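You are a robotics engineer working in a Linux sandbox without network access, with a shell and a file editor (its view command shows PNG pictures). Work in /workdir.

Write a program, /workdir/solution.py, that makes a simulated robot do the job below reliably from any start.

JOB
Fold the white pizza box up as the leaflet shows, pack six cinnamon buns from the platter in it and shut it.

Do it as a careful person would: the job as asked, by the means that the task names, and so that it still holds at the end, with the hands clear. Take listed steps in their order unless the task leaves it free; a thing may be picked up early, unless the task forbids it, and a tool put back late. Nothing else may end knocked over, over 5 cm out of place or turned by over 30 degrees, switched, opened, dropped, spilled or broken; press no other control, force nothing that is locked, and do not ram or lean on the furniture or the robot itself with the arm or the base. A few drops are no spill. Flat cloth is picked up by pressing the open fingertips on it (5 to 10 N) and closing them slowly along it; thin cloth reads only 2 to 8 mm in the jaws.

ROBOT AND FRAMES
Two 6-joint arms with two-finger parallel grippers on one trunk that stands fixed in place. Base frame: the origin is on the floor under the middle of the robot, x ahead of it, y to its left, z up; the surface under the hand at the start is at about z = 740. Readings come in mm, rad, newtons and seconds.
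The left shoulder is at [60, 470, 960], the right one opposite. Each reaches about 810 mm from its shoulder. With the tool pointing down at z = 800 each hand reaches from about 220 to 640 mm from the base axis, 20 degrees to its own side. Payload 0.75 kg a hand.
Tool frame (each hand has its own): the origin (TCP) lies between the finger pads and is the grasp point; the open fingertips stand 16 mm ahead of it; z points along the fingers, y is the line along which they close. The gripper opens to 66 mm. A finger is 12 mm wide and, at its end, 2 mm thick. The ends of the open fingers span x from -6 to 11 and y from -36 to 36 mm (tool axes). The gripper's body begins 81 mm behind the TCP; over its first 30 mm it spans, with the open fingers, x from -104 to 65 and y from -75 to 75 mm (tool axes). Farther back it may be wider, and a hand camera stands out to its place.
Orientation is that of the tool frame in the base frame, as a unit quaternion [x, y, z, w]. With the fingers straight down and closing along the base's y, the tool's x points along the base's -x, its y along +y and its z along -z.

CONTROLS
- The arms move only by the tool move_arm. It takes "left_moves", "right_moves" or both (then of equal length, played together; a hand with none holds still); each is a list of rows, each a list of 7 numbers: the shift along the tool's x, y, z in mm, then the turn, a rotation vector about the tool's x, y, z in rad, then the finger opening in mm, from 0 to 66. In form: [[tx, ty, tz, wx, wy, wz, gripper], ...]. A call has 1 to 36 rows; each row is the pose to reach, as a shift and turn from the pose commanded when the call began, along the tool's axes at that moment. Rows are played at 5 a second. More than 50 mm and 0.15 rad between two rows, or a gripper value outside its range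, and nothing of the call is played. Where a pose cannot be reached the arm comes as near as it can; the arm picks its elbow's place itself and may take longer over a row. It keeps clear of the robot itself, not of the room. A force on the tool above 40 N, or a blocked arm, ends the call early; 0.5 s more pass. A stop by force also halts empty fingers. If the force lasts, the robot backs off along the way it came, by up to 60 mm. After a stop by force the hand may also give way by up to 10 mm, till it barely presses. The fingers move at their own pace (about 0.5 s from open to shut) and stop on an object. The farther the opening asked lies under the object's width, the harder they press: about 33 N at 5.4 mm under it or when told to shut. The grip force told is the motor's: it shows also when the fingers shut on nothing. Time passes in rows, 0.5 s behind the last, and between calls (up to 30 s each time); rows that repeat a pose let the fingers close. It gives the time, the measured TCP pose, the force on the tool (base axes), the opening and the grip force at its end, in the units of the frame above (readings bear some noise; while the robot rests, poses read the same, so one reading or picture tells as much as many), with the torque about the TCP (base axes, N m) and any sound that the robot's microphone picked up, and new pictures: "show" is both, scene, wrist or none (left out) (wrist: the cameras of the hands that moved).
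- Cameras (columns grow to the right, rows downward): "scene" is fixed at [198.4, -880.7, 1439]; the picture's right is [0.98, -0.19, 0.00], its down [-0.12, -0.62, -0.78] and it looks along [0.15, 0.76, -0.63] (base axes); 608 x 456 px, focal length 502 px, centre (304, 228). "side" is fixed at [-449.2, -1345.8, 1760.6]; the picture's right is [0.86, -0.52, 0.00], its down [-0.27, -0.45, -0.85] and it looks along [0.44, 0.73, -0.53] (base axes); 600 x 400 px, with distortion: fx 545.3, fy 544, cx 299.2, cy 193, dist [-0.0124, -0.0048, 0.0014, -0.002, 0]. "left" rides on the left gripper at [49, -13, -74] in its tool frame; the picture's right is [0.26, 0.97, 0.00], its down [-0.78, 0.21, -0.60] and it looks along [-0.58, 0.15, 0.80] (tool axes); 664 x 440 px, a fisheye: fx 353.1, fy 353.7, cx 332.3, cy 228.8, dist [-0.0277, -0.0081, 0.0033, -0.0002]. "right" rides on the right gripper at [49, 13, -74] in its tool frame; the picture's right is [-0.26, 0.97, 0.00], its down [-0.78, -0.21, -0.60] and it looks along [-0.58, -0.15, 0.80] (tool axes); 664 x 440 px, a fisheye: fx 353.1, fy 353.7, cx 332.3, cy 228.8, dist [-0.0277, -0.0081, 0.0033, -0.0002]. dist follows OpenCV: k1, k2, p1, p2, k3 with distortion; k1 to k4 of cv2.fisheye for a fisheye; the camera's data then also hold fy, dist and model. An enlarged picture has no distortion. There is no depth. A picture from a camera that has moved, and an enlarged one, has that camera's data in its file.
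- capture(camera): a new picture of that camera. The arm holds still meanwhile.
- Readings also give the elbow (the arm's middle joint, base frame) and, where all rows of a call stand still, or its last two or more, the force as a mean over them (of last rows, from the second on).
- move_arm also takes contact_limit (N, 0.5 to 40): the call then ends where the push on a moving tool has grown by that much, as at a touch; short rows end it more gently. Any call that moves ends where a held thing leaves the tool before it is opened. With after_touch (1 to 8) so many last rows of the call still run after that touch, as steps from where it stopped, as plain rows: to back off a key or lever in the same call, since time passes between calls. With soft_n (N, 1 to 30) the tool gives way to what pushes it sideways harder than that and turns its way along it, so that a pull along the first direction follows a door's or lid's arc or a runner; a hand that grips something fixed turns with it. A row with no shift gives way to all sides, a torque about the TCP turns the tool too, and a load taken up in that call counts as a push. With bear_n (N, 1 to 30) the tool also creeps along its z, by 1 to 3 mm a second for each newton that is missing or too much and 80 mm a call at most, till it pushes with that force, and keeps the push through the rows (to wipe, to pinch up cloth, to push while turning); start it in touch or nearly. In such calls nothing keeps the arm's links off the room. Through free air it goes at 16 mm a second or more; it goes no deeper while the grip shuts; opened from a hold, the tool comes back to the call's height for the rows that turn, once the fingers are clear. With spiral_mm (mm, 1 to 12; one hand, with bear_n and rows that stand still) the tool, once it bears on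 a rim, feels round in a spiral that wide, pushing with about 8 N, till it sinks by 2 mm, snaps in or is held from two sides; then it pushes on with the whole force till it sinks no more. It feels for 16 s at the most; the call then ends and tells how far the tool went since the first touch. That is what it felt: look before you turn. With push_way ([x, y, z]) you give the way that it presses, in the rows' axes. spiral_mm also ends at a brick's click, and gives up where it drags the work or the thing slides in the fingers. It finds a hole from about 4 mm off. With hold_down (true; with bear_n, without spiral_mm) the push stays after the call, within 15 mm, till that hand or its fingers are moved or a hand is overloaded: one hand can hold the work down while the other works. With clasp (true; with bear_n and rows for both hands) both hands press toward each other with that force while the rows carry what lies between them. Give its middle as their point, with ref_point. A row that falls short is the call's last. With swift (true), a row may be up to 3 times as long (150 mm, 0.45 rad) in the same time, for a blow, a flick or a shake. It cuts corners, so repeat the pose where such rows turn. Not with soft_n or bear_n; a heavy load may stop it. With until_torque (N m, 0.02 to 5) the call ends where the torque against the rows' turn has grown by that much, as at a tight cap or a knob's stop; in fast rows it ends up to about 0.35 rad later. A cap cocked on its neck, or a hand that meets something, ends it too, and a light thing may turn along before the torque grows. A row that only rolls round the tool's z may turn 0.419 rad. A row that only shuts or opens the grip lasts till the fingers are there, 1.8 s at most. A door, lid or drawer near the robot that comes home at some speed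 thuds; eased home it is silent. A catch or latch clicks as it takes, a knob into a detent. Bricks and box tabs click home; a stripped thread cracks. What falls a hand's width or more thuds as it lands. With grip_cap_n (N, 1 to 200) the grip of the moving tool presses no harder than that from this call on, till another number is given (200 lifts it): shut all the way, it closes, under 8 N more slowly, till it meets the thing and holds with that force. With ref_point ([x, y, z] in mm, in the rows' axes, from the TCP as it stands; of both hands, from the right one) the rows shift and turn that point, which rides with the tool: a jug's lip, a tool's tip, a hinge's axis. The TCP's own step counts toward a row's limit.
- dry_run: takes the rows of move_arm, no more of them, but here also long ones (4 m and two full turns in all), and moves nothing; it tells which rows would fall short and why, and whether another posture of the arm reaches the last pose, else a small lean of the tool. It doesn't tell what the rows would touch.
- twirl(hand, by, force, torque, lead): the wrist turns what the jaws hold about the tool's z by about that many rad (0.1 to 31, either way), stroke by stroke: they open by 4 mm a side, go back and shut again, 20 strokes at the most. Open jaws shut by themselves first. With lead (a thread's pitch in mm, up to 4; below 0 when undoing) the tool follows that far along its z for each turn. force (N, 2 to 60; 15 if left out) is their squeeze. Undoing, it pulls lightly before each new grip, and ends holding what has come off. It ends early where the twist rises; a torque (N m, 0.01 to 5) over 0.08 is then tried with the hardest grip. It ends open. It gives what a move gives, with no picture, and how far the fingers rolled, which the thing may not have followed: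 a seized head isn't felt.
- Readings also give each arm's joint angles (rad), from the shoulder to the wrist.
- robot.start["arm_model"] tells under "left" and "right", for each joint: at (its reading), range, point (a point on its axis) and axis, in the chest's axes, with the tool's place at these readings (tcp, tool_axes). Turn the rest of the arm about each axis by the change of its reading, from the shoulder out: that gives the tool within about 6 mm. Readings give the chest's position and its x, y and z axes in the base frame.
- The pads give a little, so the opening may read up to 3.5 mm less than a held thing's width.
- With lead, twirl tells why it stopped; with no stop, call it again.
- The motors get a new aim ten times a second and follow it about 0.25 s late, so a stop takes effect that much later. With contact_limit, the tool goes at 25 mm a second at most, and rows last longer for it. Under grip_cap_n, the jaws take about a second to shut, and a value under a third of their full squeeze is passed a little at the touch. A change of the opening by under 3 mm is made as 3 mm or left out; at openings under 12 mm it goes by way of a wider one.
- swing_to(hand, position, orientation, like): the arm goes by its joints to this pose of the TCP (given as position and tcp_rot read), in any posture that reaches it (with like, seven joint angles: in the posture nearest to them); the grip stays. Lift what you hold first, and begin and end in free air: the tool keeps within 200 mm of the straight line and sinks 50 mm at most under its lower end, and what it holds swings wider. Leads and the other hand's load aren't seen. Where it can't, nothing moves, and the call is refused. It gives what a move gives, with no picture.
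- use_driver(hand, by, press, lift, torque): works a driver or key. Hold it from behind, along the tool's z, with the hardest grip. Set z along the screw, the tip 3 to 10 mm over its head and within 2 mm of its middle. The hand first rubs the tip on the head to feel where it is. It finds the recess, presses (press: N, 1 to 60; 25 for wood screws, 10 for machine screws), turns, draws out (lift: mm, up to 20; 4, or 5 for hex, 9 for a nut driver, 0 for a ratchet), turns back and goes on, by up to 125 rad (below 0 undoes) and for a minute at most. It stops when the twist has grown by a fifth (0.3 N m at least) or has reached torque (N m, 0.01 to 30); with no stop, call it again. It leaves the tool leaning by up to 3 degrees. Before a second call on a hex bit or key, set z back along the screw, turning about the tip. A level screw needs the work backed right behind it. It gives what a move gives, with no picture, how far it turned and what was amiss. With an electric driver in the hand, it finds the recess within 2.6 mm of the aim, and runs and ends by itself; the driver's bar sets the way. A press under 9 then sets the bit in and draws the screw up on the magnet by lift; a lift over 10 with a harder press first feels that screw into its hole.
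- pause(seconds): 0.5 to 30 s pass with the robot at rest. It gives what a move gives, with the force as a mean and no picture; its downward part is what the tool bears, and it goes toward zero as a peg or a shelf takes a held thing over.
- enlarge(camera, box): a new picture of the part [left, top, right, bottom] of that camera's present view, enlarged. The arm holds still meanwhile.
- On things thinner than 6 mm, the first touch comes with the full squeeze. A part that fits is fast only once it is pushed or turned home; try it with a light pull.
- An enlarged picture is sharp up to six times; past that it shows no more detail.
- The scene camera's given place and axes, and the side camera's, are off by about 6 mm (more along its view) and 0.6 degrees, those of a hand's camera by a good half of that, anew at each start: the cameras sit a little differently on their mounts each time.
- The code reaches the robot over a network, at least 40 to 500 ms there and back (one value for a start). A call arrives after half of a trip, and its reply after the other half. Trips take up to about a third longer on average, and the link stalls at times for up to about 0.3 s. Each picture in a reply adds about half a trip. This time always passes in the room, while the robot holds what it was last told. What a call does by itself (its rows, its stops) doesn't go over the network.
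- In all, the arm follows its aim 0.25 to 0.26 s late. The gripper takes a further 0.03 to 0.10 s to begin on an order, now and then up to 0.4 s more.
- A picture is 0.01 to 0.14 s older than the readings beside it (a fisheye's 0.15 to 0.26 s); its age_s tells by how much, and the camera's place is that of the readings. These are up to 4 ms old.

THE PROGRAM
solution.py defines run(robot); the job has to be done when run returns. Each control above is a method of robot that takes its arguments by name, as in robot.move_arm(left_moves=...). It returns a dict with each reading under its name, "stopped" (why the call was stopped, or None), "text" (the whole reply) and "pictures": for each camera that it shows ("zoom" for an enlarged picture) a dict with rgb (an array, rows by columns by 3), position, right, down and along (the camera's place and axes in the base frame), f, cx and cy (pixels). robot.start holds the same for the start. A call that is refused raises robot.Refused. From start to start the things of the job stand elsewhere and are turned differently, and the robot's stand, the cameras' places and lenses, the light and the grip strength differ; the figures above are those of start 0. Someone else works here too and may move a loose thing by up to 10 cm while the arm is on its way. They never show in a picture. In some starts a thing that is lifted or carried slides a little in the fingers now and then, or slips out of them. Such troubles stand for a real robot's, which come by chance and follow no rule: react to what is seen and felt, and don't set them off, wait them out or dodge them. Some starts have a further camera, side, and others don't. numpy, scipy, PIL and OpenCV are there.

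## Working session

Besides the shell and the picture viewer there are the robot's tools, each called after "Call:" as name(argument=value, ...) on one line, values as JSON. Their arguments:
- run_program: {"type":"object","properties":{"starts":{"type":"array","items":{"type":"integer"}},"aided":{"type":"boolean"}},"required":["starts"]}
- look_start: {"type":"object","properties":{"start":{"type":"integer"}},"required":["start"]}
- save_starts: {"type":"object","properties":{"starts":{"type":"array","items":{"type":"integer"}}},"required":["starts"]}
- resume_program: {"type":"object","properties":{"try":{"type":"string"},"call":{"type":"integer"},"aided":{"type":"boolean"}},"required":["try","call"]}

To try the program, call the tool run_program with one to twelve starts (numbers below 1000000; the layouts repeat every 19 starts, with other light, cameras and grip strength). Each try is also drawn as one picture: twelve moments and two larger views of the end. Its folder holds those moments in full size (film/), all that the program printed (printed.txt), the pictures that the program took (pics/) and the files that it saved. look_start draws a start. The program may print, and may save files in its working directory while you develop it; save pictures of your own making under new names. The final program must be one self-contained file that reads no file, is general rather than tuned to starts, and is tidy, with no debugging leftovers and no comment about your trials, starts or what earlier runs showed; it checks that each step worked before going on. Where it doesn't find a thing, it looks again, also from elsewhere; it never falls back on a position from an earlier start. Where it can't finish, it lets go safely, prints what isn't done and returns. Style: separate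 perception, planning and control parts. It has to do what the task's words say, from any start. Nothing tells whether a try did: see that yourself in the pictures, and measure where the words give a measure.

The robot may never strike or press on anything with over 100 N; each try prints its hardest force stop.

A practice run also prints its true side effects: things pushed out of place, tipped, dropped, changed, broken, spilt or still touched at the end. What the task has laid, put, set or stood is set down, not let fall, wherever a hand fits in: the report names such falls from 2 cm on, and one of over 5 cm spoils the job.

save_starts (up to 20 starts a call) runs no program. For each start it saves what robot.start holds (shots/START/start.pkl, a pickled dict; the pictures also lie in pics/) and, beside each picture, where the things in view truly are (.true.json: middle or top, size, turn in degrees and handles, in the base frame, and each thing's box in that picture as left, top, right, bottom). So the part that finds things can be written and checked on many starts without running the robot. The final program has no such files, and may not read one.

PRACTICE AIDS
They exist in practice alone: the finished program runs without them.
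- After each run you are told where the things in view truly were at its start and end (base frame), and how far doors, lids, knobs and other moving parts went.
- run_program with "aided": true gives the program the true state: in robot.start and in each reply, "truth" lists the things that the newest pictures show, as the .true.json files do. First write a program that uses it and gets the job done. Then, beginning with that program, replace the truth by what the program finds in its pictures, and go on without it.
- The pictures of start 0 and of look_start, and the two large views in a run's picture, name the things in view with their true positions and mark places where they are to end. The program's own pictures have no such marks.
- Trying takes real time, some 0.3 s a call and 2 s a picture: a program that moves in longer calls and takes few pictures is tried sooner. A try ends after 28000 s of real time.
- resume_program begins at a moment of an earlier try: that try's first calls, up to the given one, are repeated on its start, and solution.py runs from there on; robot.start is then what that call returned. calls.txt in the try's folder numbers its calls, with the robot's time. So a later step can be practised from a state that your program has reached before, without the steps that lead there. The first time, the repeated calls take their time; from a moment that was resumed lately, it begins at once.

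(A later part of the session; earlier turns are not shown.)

```bash
cd /workdir && cat src/a_geometry.py src/c_planning.py
```

```text
"""Fold a pizza box, pack six buns in it and shut it.

The file has four parts: geometry and models, perception, control, and the plan of the job.
Lengths are in mm, forces in N and angles in degrees, except for the arms' joints (rad).
"""
import contextlib
import itertools
import re

import cv2
import numpy as np
from scipy.ndimage import gaussian_filter, map_coordinates
from scipy.optimize import least_squares
from scipy.spatial.transform import Rotation


class Failed(Exception):
    """A step could not be done."""


# ======================================================================================
# Geometry and models
# ======================================================================================

TABLE = 740.0
DOWN = np.diag([-1.0, 1.0, -1.0])       # fingers down, closing along y
TIP_X, TIP_Z = 3.8, 16.0                # middle of the fingertips in the tool frame
OPEN = 66.0
PLATTER, PLATTER_TOP = np.array([260.0, 170.0]), TABLE + 10
BUN_RADIUS, BUN_HEIGHT = 25.0, 24.0


def sin(degrees):
    return np.sin(np.radians(degrees))


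def cos(degrees):
    return np.cos(np.radians(degrees))


def unit(vector):
    vector = np.asarray(vector, float)
    return vector / (np.linalg.norm(vector, axis=-1, keepdims=True) + 1e-12)


def rot_x(degrees):
    c, s = cos(degrees), sin(degrees)
    return np.array([[1, 0, 0], [0, c, -s], [0, s, c]])


def rot_y(degrees):
    c, s = cos(degrees), sin(degrees)
    return np.array([[c, 0, s], [0, 1, 0], [-s, 0, c]])


def rot_z(degrees):
    c, s = cos(degrees), sin(degrees)
    return np.array([[c, -s, 0], [s, c, 0], [0, 0, 1]])


def pose(position, rotation=np.eye(3)):
    frame = np.eye(4)
    frame[:3, :3], frame[:3, 3] = rotation, position
    return frame


def on_table(x, y, yaw):
    return pose([x, y, TABLE], rot_z(yaw))


def carry(frame, points):
    return np.asarray(points, float) @ frame[:3, :3].T + frame[:3, 3]


def from_twist(twist):
    return pose(twist[:3], Rotation.from_rotvec(twist[3:]).as_matrix())


def twist_between(start, end):
    """Shift and rotation vector that lead from one pose to another, in the first one's axes."""
    step = np.linalg.inv(start) @ end
    return np.r_[step[:3, 3], Rotation.from_matrix(step[:3, :3]).as_rotvec()]


def poses_between(start, end, step, turn):
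    twist = twist_between(start, end)
    count = max(1, int(np.ceil(max(np.linalg.norm(twist[:3]) / step, np.linalg.norm(twist[3:]) / turn))))
    return [start @ from_twist(twist * k / count) for k in range(1, count + 1)]


def tool_pose(frame, point, rotation, finger=0.0):
    """Tool pose that puts the fingertip at tool y = `finger` on a point of a frame."""
    return frame @ pose(np.asarray(point, float) - rotation @ [TIP_X, finger, TIP_Z], rotation)


class Kinematics:
    """One arm's six joints: waist, shoulder, elbow, forearm roll, wrist pitch and wrist roll."""

    UPPER, FORE, HAND = np.array([59.55, 0, 300.0]), 300.0, 199.8
    LOW = np.array([-3.0, -1.8, 0.45, -3.0, 0.0, -3.0])
    HIGH = np.array([3.0, 1.2, 3.05, 3.0, 2.15, 3.0])

    def __init__(self, side):
        self.shoulder = np.array([60.0, 470.0 if side == "left" else -470.0, 960.0])

    def chain(self, joints):
        """The tool's pose, the joints' axes and a point on each."""
        links = ([0, 0, 0], [0, 0, 0], self.UPPER, [0, 0, self.FORE], [0, 0, 0], [0, 0, 0])
        rotation, point, axes, points = np.eye(3), self.shoulder, [], []
        for angle, link, axis in zip(np.degrees(joints), links, (2, 1, 1, 2, 1, 2)):
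            point = point + rotation @ link
            rotation = rotation @ (rot_z if axis == 2 else rot_y)(angle)
            axes.append(rotation[:, axis])
            points.append(point)
        return pose(point + self.HAND * rotation[:, 2], rotation), np.array(axes), np.array(points)

    def forward(self, joints):
        return self.chain(joints)[0]

    def inverse(self, tool):
        """Joint angles for a tool pose; beyond its reach the arm is taken as stretched."""
        wrist = tool[:3, 3] - self.HAND * tool[:3, 2] - self.shoulder
        upper, crank = np.linalg.norm(self.UPPER), np.arctan2(self.UPPER[0], self.UPPER[2])
        bend = np.arccos(np.clip((wrist @ wrist - upper ** 2 - self.FORE ** 2) / (2 * upper * self.FORE), -1, 1))
        waist = np.arctan2(wrist[1], wrist[0])
        shoulder = (np.arctan2(np.hypot(*wrist[:2]), wrist[2]) - crank
                    - np.arctan2(self.FORE * np.sin(bend), upper + self.FORE * np.cos(bend)))
        rest = (rot_z(np.degrees(waist)) @ rot_y(np.degrees(shoulder + bend + crank))).T @ tool[:3, :3]
        return np.array([waist, shoulder, bend + crank, np.arctan2(rest[1, 2], rest[0, 2]),
                         np.arccos(np.clip(rest[2, 2], -1, 1)), np.arctan2(rest[2, 1], -rest[2, 0])])

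    def reaches(self, tool):
        joints = self.inverse(tool)
        return bool(np.all(joints > self.LOW) and np.all(joints < self.HIGH))

    def gravity(self, joints):
        """Torque of the arm's own weight on each joint (N m)."""
        tool, axes, points = self.chain(joints)
        masses = ((0.8, (points[1] + points[2]) / 2, 2), (0.7, (points[2] + points[4]) / 2, 3),
                  (0.9, 0.65 * points[4] + 0.35 * tool[:3, 3], 5))
        torque = np.zeros(6)
        for mass, middle, borne_by in masses:
            arms = (middle - points[:borne_by]) / 1000
            torque[:borne_by] -= 9.81 * mass * (arms[:, 1] * axes[:borne_by, 0] - arms[:, 0] * axes[:borne_by, 1])
        return torque


# The blank lies in the box frame: origin under the middle of the base, u across, v toward the
# front wall. "Right" is the side with u < 0.
CARD = 2.8
HALF_WIDTH, HALF_DEPTH, WALL = 101.5, 86.5, 53.5
LID_HINGE, LID_HALF_WIDTH, LID_DEPTH = -140.5, 97.5, 162.0


class Panel:
    """A convex piece of the blank. Its hinge passes through `hinge`, square to `outward`."""

    SPACING = 6.0

    def __init__(self, name, parent, hinge, outward, corners, creases, holes=()):
        self.name, self.parent = name, parent
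        self.hinge, self.outward = np.array([*hinge, CARD / 2]), np.array([*outward, 0.0])
        corners = np.array(corners, float)
        sides = self.sides_of(corners)
        self.corners = np.array([[*c, z] for c in corners for z in (0, CARD)])
        self.planes = np.array([[0, 0, 1, -CARD], [0, 0, -1, 0]] + [[*n, 0, -n @ a] for a, _, n in sides])
        self.white = np.array([True, True] + [k in creases for k in range(len(sides))])
        edges = [(*side, z, False) for side in sides for z in (0, CARD)]
        edges += [(a, b, -n, CARD, True) for hole in holes for a, b, n in self.sides_of(np.array(hole, float))]
        points, tangents, normals, in_hole = [], [], [], []
        for a, b, normal, z, hole in edges:
            count = int(np.linalg.norm(b - a) / self.SPACING)
            for share in (np.arange(count) + 1) / (count + 1):
                points.append([*(a + share * (b - a)), z])
                tangents.append([*unit(b - a), 0])
                normals.append([*normal, 0])
                in_hole.append(hole)
        self.points, self.tangents, self.normals, self.in_hole = map(np.array, (points, tangents, normals, in_hole))

    @staticmethod
    def sides_of(corners):
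        sides = []
        for a, b in zip(corners, np.roll(corners, -1, 0)):
            normal = unit([b[1] - a[1], a[0] - b[0]])
            sides.append((a, b, normal * np.sign(normal @ (a - corners.mean(0)))))
        return sides

    def bent(self, angle):
        axes = np.stack([self.outward, np.cross([0, 0, 1], self.outward), [0, 0, 1]], 1)
        rotation = axes @ rot_y(-angle) @ axes.T
        return pose(self.hinge - rotation @ self.hinge, rotation)


def blank_panels():
    def strip(name, parent, near, far, near_half, far_half, creases):
        corners = [(-near_half, near), (near_half, near), (far_half, far), (-far_half, far)]
        return Panel(name, parent, (0, near), (0, np.sign(far - near)), corners, creases)

    slots = [[(s * 37.7, 78), (s * 74.7, 78), (s * 74.7, 82.8), (s * 37.7, 82.8)] for s in (-1, 1)]
    base = [(s * HALF_WIDTH, t * HALF_DEPTH) for s, t in ((-1, -1), (1, -1), (1, 1), (-1, 1))]
    panels = [Panel("base", None, (0, 0), (1, 0), base, range(4), slots),
              strip("front wall", "base", HALF_DEPTH, 140, 102.8, 102.8, (0, 2)),
              strip("wall top", "front wall", 140, 147, 99, 99, (0, 2)),
              strip("inner wall", "wall top", 147, 197.5, 98.8, 96.0, (0,)),
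              strip("back wall", "base", -HALF_DEPTH, LID_HINGE, 101.6, 101.6, (0, 2)),
              strip("lid", "back wall", LID_HINGE, LID_HINGE - LID_DEPTH, LID_HALF_WIDTH, LID_HALF_WIDTH, range(4)),
              strip("lid flap", "lid", LID_HINGE - LID_DEPTH, -347.5, 93.3, 81, (0,))]
    side = [(HALF_WIDTH, -83.6), (HALF_WIDTH, 83.6), (155.0, 83.6), (155.0, -83.6)]
    ear = [(105.4, 83.6), (153.1, 83.6), (153.1, 123.0), (143.1, 143.2), (105.4, 143.2)]
    wing = [(LID_HALF_WIDTH, -146), (LID_HALF_WIDTH, -296.5), (142.7, -278.2), (142.7, -194.8), (133.1, -176.8),
            (124.1, -163.3), (115.0, -153.4), (106.7, -147.6)]
    tab = [(38.3, 197.5), (74.8, 197.5), (71.5, 200.6), (41.2, 200.6)]
    for hand, s in (("right", -1), ("left", 1)):
        panels += [Panel(f"{hand} side", "base", (s * HALF_WIDTH, 0), (s, 0), np.multiply(side, (s, 1)), (0, 1, 3)),
                   Panel(f"{hand} lid wing", "lid", (s * LID_HALF_WIDTH, 0), (s, 0), np.multiply(wing, (s, 1)), (0,)),
                   Panel(f"{hand} tab", "inner wall", (0, 197.5), (0, 1), np.multiply(tab, (s, 1)), (0,))]
        panels += [Panel(f"{hand} {end} ear", f"{hand} side", (0, t * 83.6), (0, t), np.multiply(ear, (s, t)), (0,))
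                   for end, t in (("front", 1), ("back", -1))]
    return {panel.name: panel for panel in panels}


PANELS = blank_panels()
HINGES = [name for name in PANELS if name != "base" and not name.endswith("tab")]


def hanging_on(names):
    """The named panels and all that hang on them."""
    found = []
    for name, panel in PANELS.items():
        if name in names or panel.parent in found:
            found.append(name)
    return found


class Box:
    """Where the box stands and how far each of its creases is bent."""

    def __init__(self, x, y, yaw, angles=None):
        self.x, self.y, self.yaw = x, y, yaw
        self.angles = dict(angles or dict.fromkeys(HINGES, 0.0))

    @property
    def frame(self):
        return on_table(self.x, self.y, self.yaw)

    def moved(self, x, y, yaw):
        return Box(x, y, yaw, self.angles)

    def bent(self, angles):
        return Box(self.x, self.y, self.yaw, {**self.angles, **angles})

    def panel_frames(self):
        frames = {None: self.frame}
        for name, panel in PANELS.items():
            frames[name] = frames[panel.parent] @ panel.bent(self.angles.get(name, 0.0))
        return frames

    def corners(self, names=PANELS):
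        frames = self.panel_frames()
        return np.concatenate([carry(frames[name], PANELS[name].corners) for name in names])

    def first_hits(self, origin, rays):
        """For each ray: the distance to the card, and whether it meets a white face there."""
        frames = self.panel_frames()
        nearest, white = np.full(len(rays), np.inf), np.zeros(len(rays), bool)
        for name, panel in PANELS.items():
            planes = panel.planes @ np.linalg.inv(frames[name])
            slope = rays @ planes[:, :3].T
            crossing = -(planes @ [*origin, 1]) / np.where(abs(slope) < 1e-9, 1e-9, slope)
            entries = np.where(slope < 0, crossing, -np.inf)
            entry, leaving = entries.max(1), np.where(slope >= 0, crossing, np.inf).min(1)
            hit = (entry < leaving) & (entry > 0) & (entry < nearest)
            nearest[hit], white[hit] = entry[hit], panel.white[entries.argmax(1)[hit]]
        return nearest, white

    def footprint(self, grid, margin=0.0):
        """Mask of the cells of a table grid that lie under the card."""
        mask = np.zeros(grid.shape, np.uint8)
        for name in PANELS:
            cells = np.round(grid.cells(self.corners([name])) * 16).astype(np.int32)
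            cv2.fillConvexPoly(mask, cv2.convexHull(cells), 1, shift=4)
        return cv2.distanceTransform(1 - mask, cv2.DIST_L2, 3) * grid.step <= margin


class Grid:
    """Square cells over a part of the table; columns run along x and rows along y."""

    def __init__(self, x_range, y_range, step):
        self.origin, self.step = np.array([x_range[0], y_range[0]], float), step
        self.xy = np.stack(np.meshgrid(np.arange(*x_range, step), np.arange(*y_range, step)), -1)
        self.shape = self.xy.shape[:2]

    def cells(self, points):
        return (np.asarray(points)[..., :2] - self.origin) / self.step

    def points(self, height):
        return np.dstack([self.xy, np.full(self.shape, height)])


# ======================================================================================
# Planning
# ======================================================================================

ACROSS = rot_z(90) @ DOWN               # fingers down, closing along x
CLEAR = 110.0                           # fingertips this far above the card pass over the walls


def view_pose(arm, target, rotation, height, ahead=16):
    """Tool pose whose camera is `height` over the table and has the target `ahead` degrees off the fingers' line."""
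    ray = rotation @ [-sin(ahead), 0, cos(ahead)]
    camera = np.array([*target[:2], TABLE]) + ray * height / ray[2]
    tool = pose(camera - rotation @ arm.mount[:3, 3], rotation)
    tool[0, 3] = np.clip(tool[0, 3], 285, 450)
    for _ in range(40):
        if not arm.kinematics.reaches(tool):
            tool[:2, 3] += 10 * unit(arm.kinematics.shoulder[:2] - tool[:2, 3])
    return tool


def calibration_views(arm, box):
    """Poses that show the blank from many directions, so that each joint's offset tells."""
    views = {"right": ((0, 0, 0, 360, 14), (-25, -15, -15, 290, 12), (0, 0, -15, 260, 14), (45, 25, 0, 300, 14),
                       (90, 0, -22, 300, 20), (90, 0, 0, 330, 20), (90, 0, 0, 230, 25)),
             "left": ((-90, 0, 0, 380, 30), (-120, -10, -10, 330, 25), (-90, 0, -20, 330, 20),
                      (-50, 0, -15, 330, 22), (-30, -25, -10, 280, 20), (0, -35, 0, 330, 12))}[arm.side]
    target = carry(box.frame, [0, 60 if arm.side == "left" else 0, 0])
    return [view_pose(arm, target, rot_z(yaw) @ rot_x(side) @ rot_y(lean) @ DOWN, height, ahead)
            for yaw, side, lean, height, ahead in views]


def tips_at(first, second, roll=0.0):
    """Tool pose and opening that put the two fingertips on two points, the tool's y pointing toward +v."""
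    first, second = np.array(first, float), np.array(second, float)
    across = unit(second - first) * np.sign(second[1] - first[1])
    along = unit([0, 0, -1] + across * across[2])
    rotation = np.stack([np.cross(across, along), across, along], 1) @ rot_y(roll)
    return tool_pose(np.eye(4), (first + second) / 2, rotation), np.linalg.norm(second - first)


def raised(tool, height):
    return pose([0, 0, height]) @ tool


class Crease:
    """A crease that is worked with one fingertip on the card beside it and the other on the flap's edge.

    Card springs back, so a flap is raised in several goes and at last folded over to `overfold`
    and, if `pressed`, pressed down there.
    """

    def __init__(self, name, middle, inward, length, goal, overfold=None, pressed=False, flip=False, panels=(),
                 insets=(7, 14), tilt=54):
        self.name, self.length, self.goal, self.overfold, self.pressed = name, length, goal, overfold, pressed
        self.frame, self.panels = pose([*middle, CARD], rot_z(inward)), [name, *panels]
        self.insets, self.tilt = insets, tilt
        self.rotation, self.inner_finger = rot_z(-90 if flip else 90) @ DOWN, 0.5 if flip else -0.5

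    def angle(self, box):
        return box.angles[self.name] + (box.angles["wall top"] if self.name == "inner wall" else 0)

    def overhang(self, box):
        """How far beyond the crease the flap reaches."""
        return -carry(np.linalg.inv(box.frame @ self.frame), box.corners(self.panels))[:, 0].min()

    def hand(self, inset, tilt, gap, height=0.0):
        return tool_pose(self.frame, [inset, 0, height], rot_y(tilt) @ self.rotation, self.inner_finger * gap)

    def tilt_of(self, tool):
        inward = self.frame[:3, :3].T @ tool[:3, 1] * self.inner_finger
        return np.degrees(np.arctan2(-inward[2], inward[0]))

    def key_poses(self):
        return [self.hand(7, 0, OPEN), self.hand(7, self.tilt, 55), self.hand(self.length - 5, 40, 30)]


SIDES = [Crease("left side", (HALF_WIDTH, 0), 180, WALL, 82, 148, pressed=True, flip=True),
         Crease("right side", (-HALF_WIDTH, 0), 0, WALL, 82, 148, pressed=True)]
ROLL = Crease("inner wall", (-16, 147), -90, 50.5, 84, 160, insets=(2, 2))
FRONT_WALL = Crease("front wall", (-16, HALF_DEPTH), -90, 61, 13, panels=["wall top", "inner wall"], tilt=45)
LID_FLAPS = [Crease("lid flap", (-16, LID_HINGE - LID_DEPTH), 90, 45, 88, 172, flip=True),
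             Crease("left lid wing", (LID_HALF_WIDTH, -236), 180, 45.2, 86, 172, flip=True),
             Crease("right lid wing", (-LID_HALF_WIDTH, -236), 0, 45.2, 86, 172)]


class Ear:
    """An ear is swept inward by one fingertip, which circles the other one as that presses on the base."""

    PIVOT = (15, -43)
    SWEEP = [(-23, 10), (-10, 17), (0, 20), (14, 19), (25, 8), (30, -8), (33, -22), (32, -34)]
    RETURN = [(32, -34), (33, -28), (33, -21), (32, -14), (31, -7), (30, 0), (28, 7), (26, 14)]

    def __init__(self, hand, end):
        self.name, self.signs = f"{hand} {end} ear", (1 if hand == "left" else -1, 1 if end == "front" else -1)
        self.middle = np.array([70 * self.signs[0], 75 * self.signs[1], 0])

    def hand(self, tip):
        """Tool pose and opening with the sweeping fingertip so far inside the side and beyond the ear's crease."""
        def point(inside, beyond, height):
            return self.signs[0] * (HALF_WIDTH - inside), self.signs[1] * (83.7 + beyond), CARD + height

        return tips_at(point(*self.PIVOT, 0), point(*tip, 0.06 * np.linalg.norm(np.subtract(tip, self.PIVOT))))

    def path(self):
        sweep = [tip for a, b in zip(self.SWEEP, self.SWEEP[1:]) for tip in np.linspace(a, b, 4)[1:]]
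        return [self.hand(tip) for tip in sweep + self.RETURN]

    def key_poses(self):
        return [self.hand(tip)[0] for tip in self.SWEEP[::2] + self.SWEEP[-1:]]


class BackEar:
    """A back ear is swept in by the closed fingertips, while the other hand presses on the base."""

    HOLD = tool_pose(np.eye(4), [-5, 30, CARD + 1], rot_x(-22) @ DOWN @ rot_y(-15))
    RADIUS, HEIGHT = 40.0, 34.0

    def __init__(self, hand):
        self.name, self.sign = f"{hand} back ear", 1 if hand == "left" else -1

    def hand(self, angle):
        point = [self.sign * (HALF_WIDTH - self.RADIUS * sin(angle)), -83.7 - self.RADIUS * cos(angle), self.HEIGHT]
        return tool_pose(np.eye(4), point, rot_x(15) @ DOWN)

    def path(self):
        return [self.hand(angle) for angle in (*range(-30, 131, 10), 138, 144, 147, 147, 147, *range(130, 50, -12))]

    def key_poses(self):
        return [self.hand(angle) for angle in (-35, 90, 147)]


class RollOver:
    """The left hand's way of standing the front wall up and rolling the inner wall down over the ears."""

    ACROSS_AT, LEANS = -5.0, (38.0, 55.0)
    HOLD = tool_pose(np.eye(4), [-15, -25, CARD], rot_x(30) @ DOWN, -5)
    LOCKED = {name: 90.0 for name in ("front wall", "wall top", "inner wall", "left side", "right side",
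                                      "left front ear", "right front ear")}

    @classmethod
    def hand(cls, outer, inner):
        """Tool pose and opening for the fingertips' (v, height) outside and inside the wall."""
        lean = np.degrees(np.arctan2(inner[1] - outer[1], outer[0] - inner[0]))
        return tips_at([cls.ACROSS_AT, *inner], [cls.ACROSS_AT, *outer], np.interp(lean, (5, 35), (-25, 0)))

    @classmethod
    def behind_wall(cls, angle, radius):
        outer = np.array([HALF_DEPTH + radius * cos(angle) + CARD / 2, CARD / 2 + radius * sin(angle)])
        lean = np.interp(angle, (15, 50), cls.LEANS)
        return cls.hand(outer, outer + OPEN * np.array([-cos(lean), sin(lean)]))

    @classmethod
    def approach(cls):
        return cls.behind_wall(7, 62)[0]

    @classmethod
    def raising(cls):
        return [cls.behind_wall(8, 54)] + [cls.behind_wall(angle, 47 - angle / 18) for angle in range(10, 91, 16)]

    @classmethod
    def rolling(cls):
        outside = HALF_DEPTH + CARD / 2
        tips = [(42, 51, 85), (41, 51, 74), (40, 51, 64), (37, 52, 54), (34, 54, 45), (30, 59, 36), (26, 65, 30),
                (25, 71, 27), (25, 77, 26)]
        return [cls.hand((outside, height), inner) for height, *inner in tips]

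    @classmethod
    def key_poses(cls):
        return [cls.approach(), cls.rolling()[-1][0]]


def handle(side):
    """Tool pose, in the box frame, that holds a standing side between the fingers."""
    return tool_pose(np.eye(4), [HALF_WIDTH if side == "left side" else -HALF_WIDTH, 0, 24], ACROSS)


DRAG = tool_pose(np.eye(4), [0, -40, CARD], ACROSS)


class Room:
    """Tells how much space the box and the hands have at any place on the table."""

    STAND_FOOT, STAND_TOP, ARM_REACH = 125.0, 182.0, 590.0       # the robot's stand ends at these x
    HAND = np.array([(x, y, -81) for x in (-104, -20, 65) for y in (-75, 0, 75)]
                    + [(x, y, -200) for x in (-40, 40) for y in (-40, 40)] + [(4, -45, 0), (4, 45, 0)])

    def __init__(self, standing, platter):
        self.standing, self.to_standing = standing, self.distances(standing)
        self.set_platter(platter)

    def set_platter(self, platter):
        self.platter, self.to_anything = platter, self.distances(self.standing | platter_mask(WORK_AREA, platter))

    @staticmethod
    def distances(mask):
        outside, inside = (cv2.distanceTransform(np.uint8(m), cv2.DIST_L2, 5) for m in (~mask, mask))
        return np.minimum(outside - inside, 100) * WORK_AREA.step

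    def margins(self, places, box, hands):
        """The least clearance of the card and of the (arm, pose in the box frame) pairs at each (x, y, yaw)."""
        places = np.atleast_2d(places)

        def placed(points):
            flat = (points[:, 0] + 1j * points[:, 1]) * np.exp(1j * np.radians(places[:, 2:]))
            return np.stack([flat.real + places[:, :1], flat.imag + places[:, 1:2]], -1)

        def clearance(points, distances, edge):
            xy = placed(points)
            cells = np.clip(np.round(WORK_AREA.cells(xy)).astype(int), 0, np.subtract(distances.shape[::-1], 1))
            return np.minimum(distances[cells[..., 1], cells[..., 0]], xy[..., 0] - edge).min(1, initial=np.inf)

        outline = cv2.convexHull(np.float32(box.moved(0, 0, 0).corners()[:, :2]))[:, 0]
        outline = np.concatenate([np.linspace(a, b, int(np.linalg.norm(b - a) / 40) + 1, endpoint=False)
                                  for a, b in zip(outline, np.roll(outline, -1, 0))])
        margins = [clearance(outline, self.to_anything, self.STAND_FOOT)]
        for arm, tool in hands:
            points, wrist = carry(tool, self.HAND), carry(tool, [[0, 0, -Kinematics.HAND]])
            reach = np.linalg.norm(placed(wrist)[:, 0] - arm.kinematics.shoulder[:2], axis=1)
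            margins += [clearance(points[points[:, 2] < 45], self.to_anything, self.STAND_FOOT),
                        clearance(points[:9], self.to_standing, self.STAND_TOP),
                        clearance(points[9:], self.to_standing, 0),
                        self.ARM_REACH - np.hypot(reach, TABLE + wrist[0, 2] - arm.kinematics.shoulder[2])]
        return np.min(margins, 0)

    def margin(self, box, hands):
        return self.margins([box.x, box.y, box.yaw], box, hands)[0]

    def best_place(self, box, hands, mover, may_turn, later=()):
        """The roomiest place for the hands' work, and if possible for later work, that the mover can slide the box to."""
        here = np.array([box.x, box.y, box.yaw])
        yaws = np.r_[box.yaw, np.arange(-16, 17, 4)] if may_turn else [box.yaw]
        places = np.array(list(itertools.product(np.arange(300, 521, 6), np.arange(-300, -60, 8), yaws)), float)
        tightest = np.min([self.margins(here + share * (places - here), box, [mover])
                           for share in (0.15, 0.35, 0.6, 0.8, 1)], 0)
        places = np.vstack([here, places[tightest > min(2, self.margin(box, [mover]) - 2)]])
        margins = self.margins(places, box, hands)
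        scores = (np.minimum(margins, 12) + np.minimum(margins, 28) + 0.6 * np.clip(self.margins(places, box, later), -10, 20)
                  - 0.02 * np.linalg.norm((places - here)[:, :2], axis=1) - 0.04 * abs(places[:, 1] + 200)
                  - 0.7 * abs(places[:, 2]))
        return box.moved(*places[scores.argmax()]), scores.max()
```

```bash
cd /workdir && cat src/d_control.py src/e_job.py
```

```text
# ======================================================================================
# Control
# ======================================================================================

class Stopped(Exception):
    """A move ended before its last row."""


class Arm:
    """Moves one hand to true poses, allowing for joint offsets, sag and friction."""

    SAG = np.array([0, 2.75, 3.1, 12, 9, 0]) / 1000             # rad per N m of the arm's own weight
    FRICTION = np.array([4.2, 0.5, 0, 3, 2, 6]) / 1000          # rad
    LOAD_FRICTION = np.array([0, 1.75, 2.5, 0, 0, 0]) / 1000    # rad per N m
    STIFFNESS = np.array([130, 215, 210, 80, 130, 30.0])        # N m per rad
    LOAD_TRIM = np.array([50, 40, 28, 25, 25, 20]) / 1000       # rad; about 15 N at the fingertips

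    carrying = False

    def __init__(self, robot, side):
        self.robot, self.side, self.kinematics = robot, side, Kinematics(side)
        self.reading, self.opening, self.way = robot.start, OPEN, np.zeros(6)
        self.given_mount = np.linalg.inv(self.read_pose) @ given_place(robot.start["pictures"][side])
        self.set_calibration(np.zeros(6), self.given_mount)
        self.rest_here()

    def set_calibration(self, offsets, mount):
        self.offsets, self.mount = offsets, mount

    @property
    def read_pose(self):
        return pose(self.reading[f"{self.side}_position"],
                    Rotation.from_quat(self.reading[f"{self.side}_tcp_rot"]).as_matrix())

    @property
    def joints(self):
        return self.kinematics.inverse(self.read_pose)

    @property
    def pose(self):
        return self.kinematics.forward(self.joints + self.offsets)

    @property
    def goal(self):
        return self.kinematics.forward(self.aim + self.offsets)

    @property
    def gap(self):
        return self.reading[f"{self.side}_finger_gap"]

    def rest_here(self):
        """Take the present pose as the goal, and reckon the command that holds the free arm there."""
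        self.aim, self.trim = self.joints, np.zeros(6)
        self.command = self.command_for(self.pose, np.zeros(3))

    def command_for(self, target, push):
        """The pose to command so that the hand comes to a true pose and pushes there."""
        joints = self.kinematics.inverse(target) - self.offsets
        moved = abs(joints - self.aim) > 0.0006
        self.way, self.aim = np.where(moved, np.sign(joints - self.aim), self.way), np.where(moved, joints, self.aim)
        tool, axes, points = self.kinematics.chain(joints)
        torque = np.cross(axes, (carry(tool, [0, 0, TIP_Z]) - points) / 1000) @ push
        weight = self.kinematics.gravity(joints)
        friction = (self.FRICTION + self.LOAD_FRICTION * abs(weight - torque)) * self.way
        return self.kinematics.forward(joints - self.SAG * weight + friction + torque / self.STIFFNESS + self.trim)

    def send(self, rows, **options):
        """Play rows and tell how many are done. Card that slides from between the fingers is no reason to stop."""
        self.reading = self.robot.move_arm(**{f"{self.side}_moves": np.array(rows, float).tolist()}, **options)
        why = self.reading["stopped"]
        if not why:
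            return len(rows)
        self.aim, self.command = self.joints, self.read_pose
        if self.carrying or "left the tool" not in why:
            raise Stopped(why)
        row = re.search(r"row (\d+)", why)
        return max(1, int(row[1]) - 1 if row else len(rows) - 1)

    def play(self, poses, grips=None, push=(0, 0, 0), **options):
        """Go through true poses, one to a row, pushing with the given force."""
        grips = np.clip(np.broadcast_to(self.opening if grips is None else grips, len(poses)), 0, OPEN)
        steps = [(self.command_for(target, force), grip)
                 for target, grip, force in zip(poses, grips, np.broadcast_to(push, (len(poses), 3)))]
        while steps:
            starts = [self.command] + [command for command, _ in steps]
            steps = [(step, grip) for start, (command, grip) in zip(starts, steps)
                     for step in poses_between(start, command, 48, 0.145)]
            rows = [[*twist_between(self.command, step), grip] for step, grip in steps[:36]]
            self.command, self.opening = steps[len(rows) - 1]
            steps = steps[self.send(rows, **options):]
        self.aim = self.kinematics.inverse(poses[-1]) - self.offsets

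    def move(self, target, grip=None, step=30, turn=0.1, **options):
        self.play(poses_between(self.goal, target, step, turn) + [target], grip, **options)

    def travel(self, target, grip=None, step=44, **options):
        """A long move through free air: the TCP goes straight, while the joints pick the way to turn."""
        start, joints = self.goal, self.kinematics.inverse(target) - self.offsets
        path = [self.kinematics.forward(self.aim + share * (joints - self.aim) + self.offsets)
                for share in np.linspace(0, 1, 21)]
        turn = sum(np.linalg.norm(twist_between(a, b)[3:]) for a, b in zip(path, path[1:]))
        count = int(max(np.linalg.norm(target[:3, 3] - start[:3, 3]) / step, turn / 0.13)) + 1
        poses = [pose(start[:3, 3] + share * (target[:3, 3] - start[:3, 3]),
                      self.kinematics.forward(self.aim + share * (joints - self.aim) + self.offsets)[:3, :3])
                 for share in np.arange(1, count + 1) / count]
        self.play(poses + [target], grip, **options)
        if np.linalg.norm(self.pose[:3, 3] - target[:3, 3]) > 8:
            self.rest_here()
            self.move(target)

    def grip(self, opening, **options):
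        self.opening = opening
        self.send([[0, 0, 0, 0, 0, 0, opening]], **options)

    def error(self):
        twist = twist_between(self.goal, self.pose)
        return max(np.linalg.norm(twist[:3]), 140 * np.linalg.norm(twist[3:]))

    def settle(self, tolerance=0.8, limit=0.006, tries=3):
        """Trim the command until the hand is where it should be."""
        for _ in range(tries):
            if self.error() < tolerance:
                return
            error = self.aim - self.joints
            error[abs(error) < 0.0008] = 0
            self.trim = np.clip(self.trim + error * np.where(np.sign(error) == self.way, 0.9, 0.5), -limit, limit)
            self.way = np.where(error != 0, np.sign(error), self.way)
            self.play([self.goal] * 2)

    def follow(self, poses, grips, tolerance=3):
        """Go through poses against a load that yields, pushing harder where the hand lags."""
        for target, grip in zip(poses, grips):
            self.play([target], grip)
            self.settle(tolerance, self.LOAD_TRIM, 2)

    def capture(self):
        """A picture of the hand's camera, and the joint readings that go with it."""
        data = self.robot.capture(camera=self.side)["pictures"][self.side]
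        return data, self.kinematics.inverse(given_place(data) @ np.linalg.inv(self.given_mount))

    def picture(self, data=None, joints=None):
        if data is None:
            data, joints = self.capture()
        tool = self.kinematics.forward(joints + self.offsets)
        return Picture(data, tool @ self.mount, finger_hulls(tool, self.gap))


PRESS = (0, 0, -20)


def touch_down(arm, tool, opening, tolerance=0.8, **options):
    """Come down from above to a pose on the card and press there."""
    arm.move(raised(tool, 4), opening, step=28, **options)
    arm.settle(tolerance)
    arm.play([raised(tool, 1.5), tool, tool, tool], push=[(0, 0, 0)] * 2 + [PRESS] * 2)


def lift_clear(arm, height=CLEAR):
    """Raise the hand straight up until its fingertips are clear of the box."""
    arm.move(raised(arm.goal, max(0, TABLE + height + TIP_Z - arm.goal[2, 3])), step=36)
    if arm.error() > 6:
        arm.rest_here()


def drag(arm, frame, shift):
    """Slide the box over the table under the pressing fingertips."""
    start, lag = frame @ DRAG, 7
    arm.travel(raised(start, CLEAR), OPEN)
    arm.move(start)
    arm.play([start] * 2, push=(0, 0, -12))
    arm.move(pose([*(shift + lag * unit(shift)), 0]) @ start, step=10, push=(0, 0, -12))


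def slide_by_side(arm, side, frame, goal):
    """Take a standing side between the fingers and slide the box to another place."""
    arm.travel(raised(frame @ handle(side), CLEAR - 24), 56)
    arm.move(frame @ handle(side))
    arm.grip(0, grip_cap_n=18)
    try:
        arm.move(goal @ handle(side), step=14, turn=0.05)
    finally:
        arm.grip(56)


def square_side(arm, side, frame):
    """Stand a side upright between the fingers; its crease's friction then keeps most of that."""
    arm.travel(raised(frame @ handle(side), CLEAR - 24), 56)
    arm.move(frame @ handle(side))
    arm.grip(0, grip_cap_n=12)
    arm.grip(44)


class Pinch:
    """One go at a crease: the hand rocks about the fingertip that presses beside it, and the other lifts the flap."""

    def __init__(self, arm, frame, crease, box):
        self.arm, self.frame, self.crease = arm, frame, crease
        self.angle, self.overhang = crease.angle(box), crease.overhang(box)
        self.flat, self.folds_over = self.angle < 14, self.angle > 50 and crease.overfold is not None
        if self.folds_over:
            self.inset = min(crease.length - 5, 61 - self.overhang)
        else:
            self.inset = min(crease.insets[not self.flat], 62 - self.overhang)
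        self.tilt = -np.degrees(2.7 / (self.inset + crease.length)) if self.flat else -2.0
        self.gap = min(OPEN, self.inset + self.overhang + 6)

    def hand(self, tilt, gap):
        return self.frame @ self.crease.hand(self.inset, tilt, gap)

    def rock(self, *stages, squeeze=None, **options):
        """Each stage is (tilt, gap, most degrees to a row). The fingers answer sooner than the arm, so they wait a row."""
        rows = [(self.tilt, self.gap)]
        for tilt, gap, pace in stages:
            count = int(np.ceil(max(1, abs(tilt - rows[-1][0]) / pace, abs(gap - rows[-1][1]) / 5)))
            rows += list(np.linspace(rows[-1], (tilt, gap), count + 1)[1:])
        self.tilt, self.gap = rows[-1]
        grips = [gap for _, gap in rows] if squeeze is None else squeeze
        self.arm.play([self.hand(*row) for row in rows[1:] + rows[-1:]], grips, PRESS, **options)

    def raise_flap(self):
        span = self.inset + self.overhang
        squeeze = span - 24 if self.flat else 0
        self.rock((self.tilt, span + 0.5, 1), grip_cap_n=12 if self.flat else 8)
        if self.flat:
            self.arm.grip(squeeze)
            gap = self.arm.gap
            if gap > squeeze + 6:
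                self.rock((1, gap, 0.7), (6, gap, 1.2), (16, gap, 2), squeeze=squeeze)
        else:
            self.rock((self.tilt, span - 2.5, 1), (self.tilt, span - 2.5, 1), squeeze=squeeze)
            self.rock((16, self.arm.gap, 3), squeeze=squeeze)
        for tilt in (28, 41, min(self.crease.tilt, 54 if self.angle < 28 else 48)):
            if self.arm.gap < (max(self.gap - 8, squeeze + 4) if squeeze else 5):
                return
            self.rock((tilt, self.arm.gap, 3), squeeze=squeeze)

    def fold_over(self):
        slope, tilt = 180 - self.crease.overfold, 42
        gap = (self.inset * sin(slope) + CARD / 2) / sin(slope + tilt)
        self.rock((20, min(self.gap, self.inset + 12), 6), (tilt, gap, 6), grip_cap_n=25)
        if self.crease.pressed and self.inset > 38:
            lift = np.array([2, 5, 8, 8, 8, 4, 0])
            self.arm.play([self.frame @ self.crease.hand(self.inset - k * cos(tilt), tilt, gap - k, k * 0.3) for k in lift],
                          gap - lift, np.outer(1 + lift / 11, PRESS))

    def let_go(self):
        self.tilt, self.gap = self.crease.tilt_of(np.linalg.inv(self.frame) @ self.arm.pose), self.arm.gap
        self.rock((max(self.tilt - 8, -1.5), min(OPEN, self.gap + 6), 6), (-1.5, OPEN, 7))

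    def run(self):
        touch_down(self.arm, self.hand(self.tilt, self.gap), self.gap)
        with contextlib.suppress(Stopped):
            self.fold_over() if self.folds_over else self.raise_flap()
        self.let_go()


def sweep_ear(arm, frame, ear):
    start, opening = ear.hand(ear.SWEEP[0])
    arm.travel(raised(frame @ start, CLEAR), opening, grip_cap_n=25)
    touch_down(arm, frame @ start, opening, 1.5)
    poses, openings = zip(*ear.path())
    arm.play([frame @ tool for tool in poses], openings, PRESS)


def hold_down(arm, tool):
    """Press the closed fingertips on the card, and stay so."""
    arm.travel(raised(tool, CLEAR), 0, grip_cap_n=20)
    arm.move(tool)
    arm.play([tool] * 2, push=PRESS)


def sweep_back_ear(arm, frame, ear):
    start = frame @ ear.hand(-35)
    arm.travel(raised(start, CLEAR - ear.HEIGHT), 0, grip_cap_n=20)
    arm.move(start)
    arm.play([frame @ tool for tool in ear.path()])


# ======================================================================================
# The job
# ======================================================================================

PARKED = {"left": pose([300, 280, 1040], DOWN), "right": pose([310, -540, 1040], DOWN)}


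class Job:
    def __init__(self, robot):
        self.robot, self.left, self.right = robot, Arm(robot, "left"), Arm(robot, "right")
        self.box, self.frame, self.room = Box(0, 0, 0), None, None

    # ---- Looking

    def park(self, arm):
        lift_clear(arm, 200)
        arm.travel(PARKED[arm.side], OPEN)

    def stand_by(self, arm):
        lift_clear(arm)
        arm.travel(pose([300, 150, 930], rot_z(-30) @ DOWN))

    def fixed_pictures(self):
        for camera in ("scene", "side"):
            if camera in self.robot.start["pictures"]:
                yield Picture(self.robot.capture(camera=camera)["pictures"][camera])

    def survey(self):
        """Find the blank, calibrate both arms on it, and map what else stands on the table."""
        self.park(self.left)
        for attempt in range(4):
            pictures = itertools.chain(self.fixed_pictures(), [self.right.picture()])
            self.box = max((find_blank(picture, self.box) for picture in pictures), key=lambda found: found[1])[0]
            shots = {arm: [] for arm in (self.left, self.right)}
            for arm, other in ((self.right, self.left), (self.left, self.right)):
                for view in calibration_views(arm, self.box):
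                    arm.travel(view, OPEN)
                    shots[arm].append(arm.capture())
                self.park(arm)
            if self.calibrate_on(shots):
                pictures = [arm.picture(*shot) for arm in shots for shot in shots[arm]]
                self.room = Room(standing_things(pictures, self.box), self.look_for_platter())
                return
        raise Failed("the flat blank was not found")

    def calibrate_on(self, shots):
        sightings = []
        for arm in shots:
            for data, joints in shots[arm]:
                picture = arm.picture(data, joints)
                covariance = sight_blank(picture, self.box)
                if covariance is not None:
                    sightings.append((arm, joints, np.linalg.inv(self.box.frame) @ picture.place, covariance))
        if any(sum(sighting[0] is arm for sighting in sightings) < 4 for arm in shots):
            return False
        fingers = {arm: sight_fingers([data for data, _ in shots[arm]], arm.given_mount, arm.gap) for arm in shots}
        self.box, misfits = calibrate(list(shots), sightings, fingers, self.box)
        self.frame = self.box.frame
        return misfits.max() < 4

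    def look_for_platter(self):
        for x, y in ((300, 130), (380, 130), (320, 240), (330, 30)):
            self.left.travel(pose([x, y, 1030], DOWN), OPEN)
            platter = find_platter(self.left.picture())
            if platter is not None:
                return platter
        raise Failed("the platter was not found")

    def hover(self, arm, spot=(0, -20, 0), yaw=None, height=290):
        """Bring a hand's camera over a spot of the box."""
        yaw = (90 if arm is self.right else -60) if yaw is None else yaw
        lift_clear(arm)
        arm.travel(view_pose(arm, carry(self.box.frame, spot), rot_z(yaw) @ DOWN, height, 14), OPEN)

    def look(self, arm, worked=()):
        """Bring the box up to date from where the hand is; failing that, search for it from farther off."""
        found = track_box(arm.picture(), self.box, worked)
        spot = self.box.moved(0, 0, 0).corners(worked or ["base"]).mean(0) * [0.7, 0.7, 0]
        for yaw, height in ((None, 300), (0, 360), (40 if arm is self.right else -90, 340)):
            if found is None:
                self.hover(arm, spot, yaw, height)
                picture = arm.picture()
                found = (track_box(picture, self.box, worked, 40, 12)
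                         or track_box(picture, find_blank(picture, self.box)[0], worked, 40, 12))
        if found is None:
            raise Failed("the box was lost from sight")
        self.box, self.frame = found

    # ---- Placing the box

    @contextlib.contextmanager
    def working(self, arm):
        """However a move at the box ends, the hand comes clear of it."""
        with contextlib.suppress(Stopped):
            yield
        lift_clear(arm)

    def make_room(self, hands):
        """Slide the box until the hands' poses are within reach and clear of everything. True if it was moved."""
        later = [(self.right, tool) for hand in ("left", "right") for tool in Ear(hand, "front").key_poses()]
        for attempt in range(5):
            if self.room.margin(self.box, hands) > 5:
                break
            movers = [(None, DRAG)] + [(side, handle(side)) for side in ("left side", "right side")
                                       if self.box.angles[side] > 60
                                       and self.room.margin(self.box, [(self.right, handle(side))]) > -3]
            options = [(*self.room.best_place(self.box, hands, (self.right, tool), bool(side), later), side)
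                       for side, tool in movers]
            goal, _, side = max(options, key=lambda option: option[1] + 3 * bool(option[2]))
            shift = np.array([goal.x - self.box.x, goal.y - self.box.y])
            if np.linalg.norm(shift) < 4 and abs(goal.yaw - self.box.yaw) < 2:
                break
            with self.working(self.right):
                if side:
                    slide_by_side(self.right, side, self.frame, goal.frame)
                else:
                    drag(self.right, self.frame, shift)
            self.box = goal
            self.hover(self.right)
            self.look(self.right)
        if self.room.margin(self.box, hands) < -12:
            raise Failed("there is no room to work on the box")
        return attempt > 0

    # ---- Folding

    def fold(self, crease):
        """Work a crease until its flap stays up."""
        arm, folded_over, hovering = self.right, 0, False
        for _ in range(9):
            if self.make_room([(arm, tool) for tool in crease.key_poses()]) or not hovering:
                arm.travel(self.frame @ crease.hand(7, 0, OPEN, CLEAR), OPEN)
                self.look(arm)
            pinch = Pinch(arm, self.frame, crease, self.box)
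            with self.working(arm):
                arm.travel(raised(pinch.hand(pinch.tilt, pinch.gap), 75), pinch.gap)
                pinch.run()
            self.look(arm, [crease.name])
            folded_over, hovering = folded_over + pinch.folds_over, True
            if crease.angle(self.box) > crease.goal - 3 * max(0, folded_over - 1):
                return
        raise Failed(f"the {crease.name} would not stay up")

    def roomiest_first(self, parts):
        return sorted(parts, key=lambda part: -self.room.margin(self.box, [(self.right, tool) for tool in part.key_poses()]))

    def fold_sides(self):
        for side in self.roomiest_first(SIDES):
            self.fold(side)

    def fold_back_ears(self):
        for ear in self.roomiest_first([BackEar("right"), BackEar("left")]):
            for _ in range(3):
                self.make_room([(self.left, ear.HOLD)] + [(self.right, tool) for tool in ear.key_poses()])
                self.hover(self.right, (0, -60, 0), 0)
                self.look(self.right)
                with self.working(self.left), self.working(self.right):
                    hold_down(self.left, self.frame @ ear.HOLD)
                    sweep_back_ear(self.right, self.frame, ear)
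                self.stand_by(self.left)
                self.box = self.box.bent({ear.name: 88.0})
                self.hover(self.right, (0, -60, 0), 0)
                self.look(self.right, [ear.name])
                if self.box.angles[ear.name] > 83:
                    break
            else:
                raise Failed(f"the {ear.name} would not stay in")

    def fold_ears(self, end):
        arm = self.right
        for ear in self.roomiest_first([Ear("right", end), Ear("left", end)]):
            for _ in range(4):
                self.make_room([(arm, tool) for tool in ear.key_poses()])
                self.hover(arm, ear.middle, 0, 230)
                self.look(arm)
                with self.working(arm):
                    sweep_ear(arm, self.frame, ear)
                self.hover(arm, ear.middle, 0, 230)
                self.look(arm, [ear.name])
                if self.box.angles[ear.name] > 72:
                    break
            else:
                raise Failed(f"the {ear.name} would not stay in")
```

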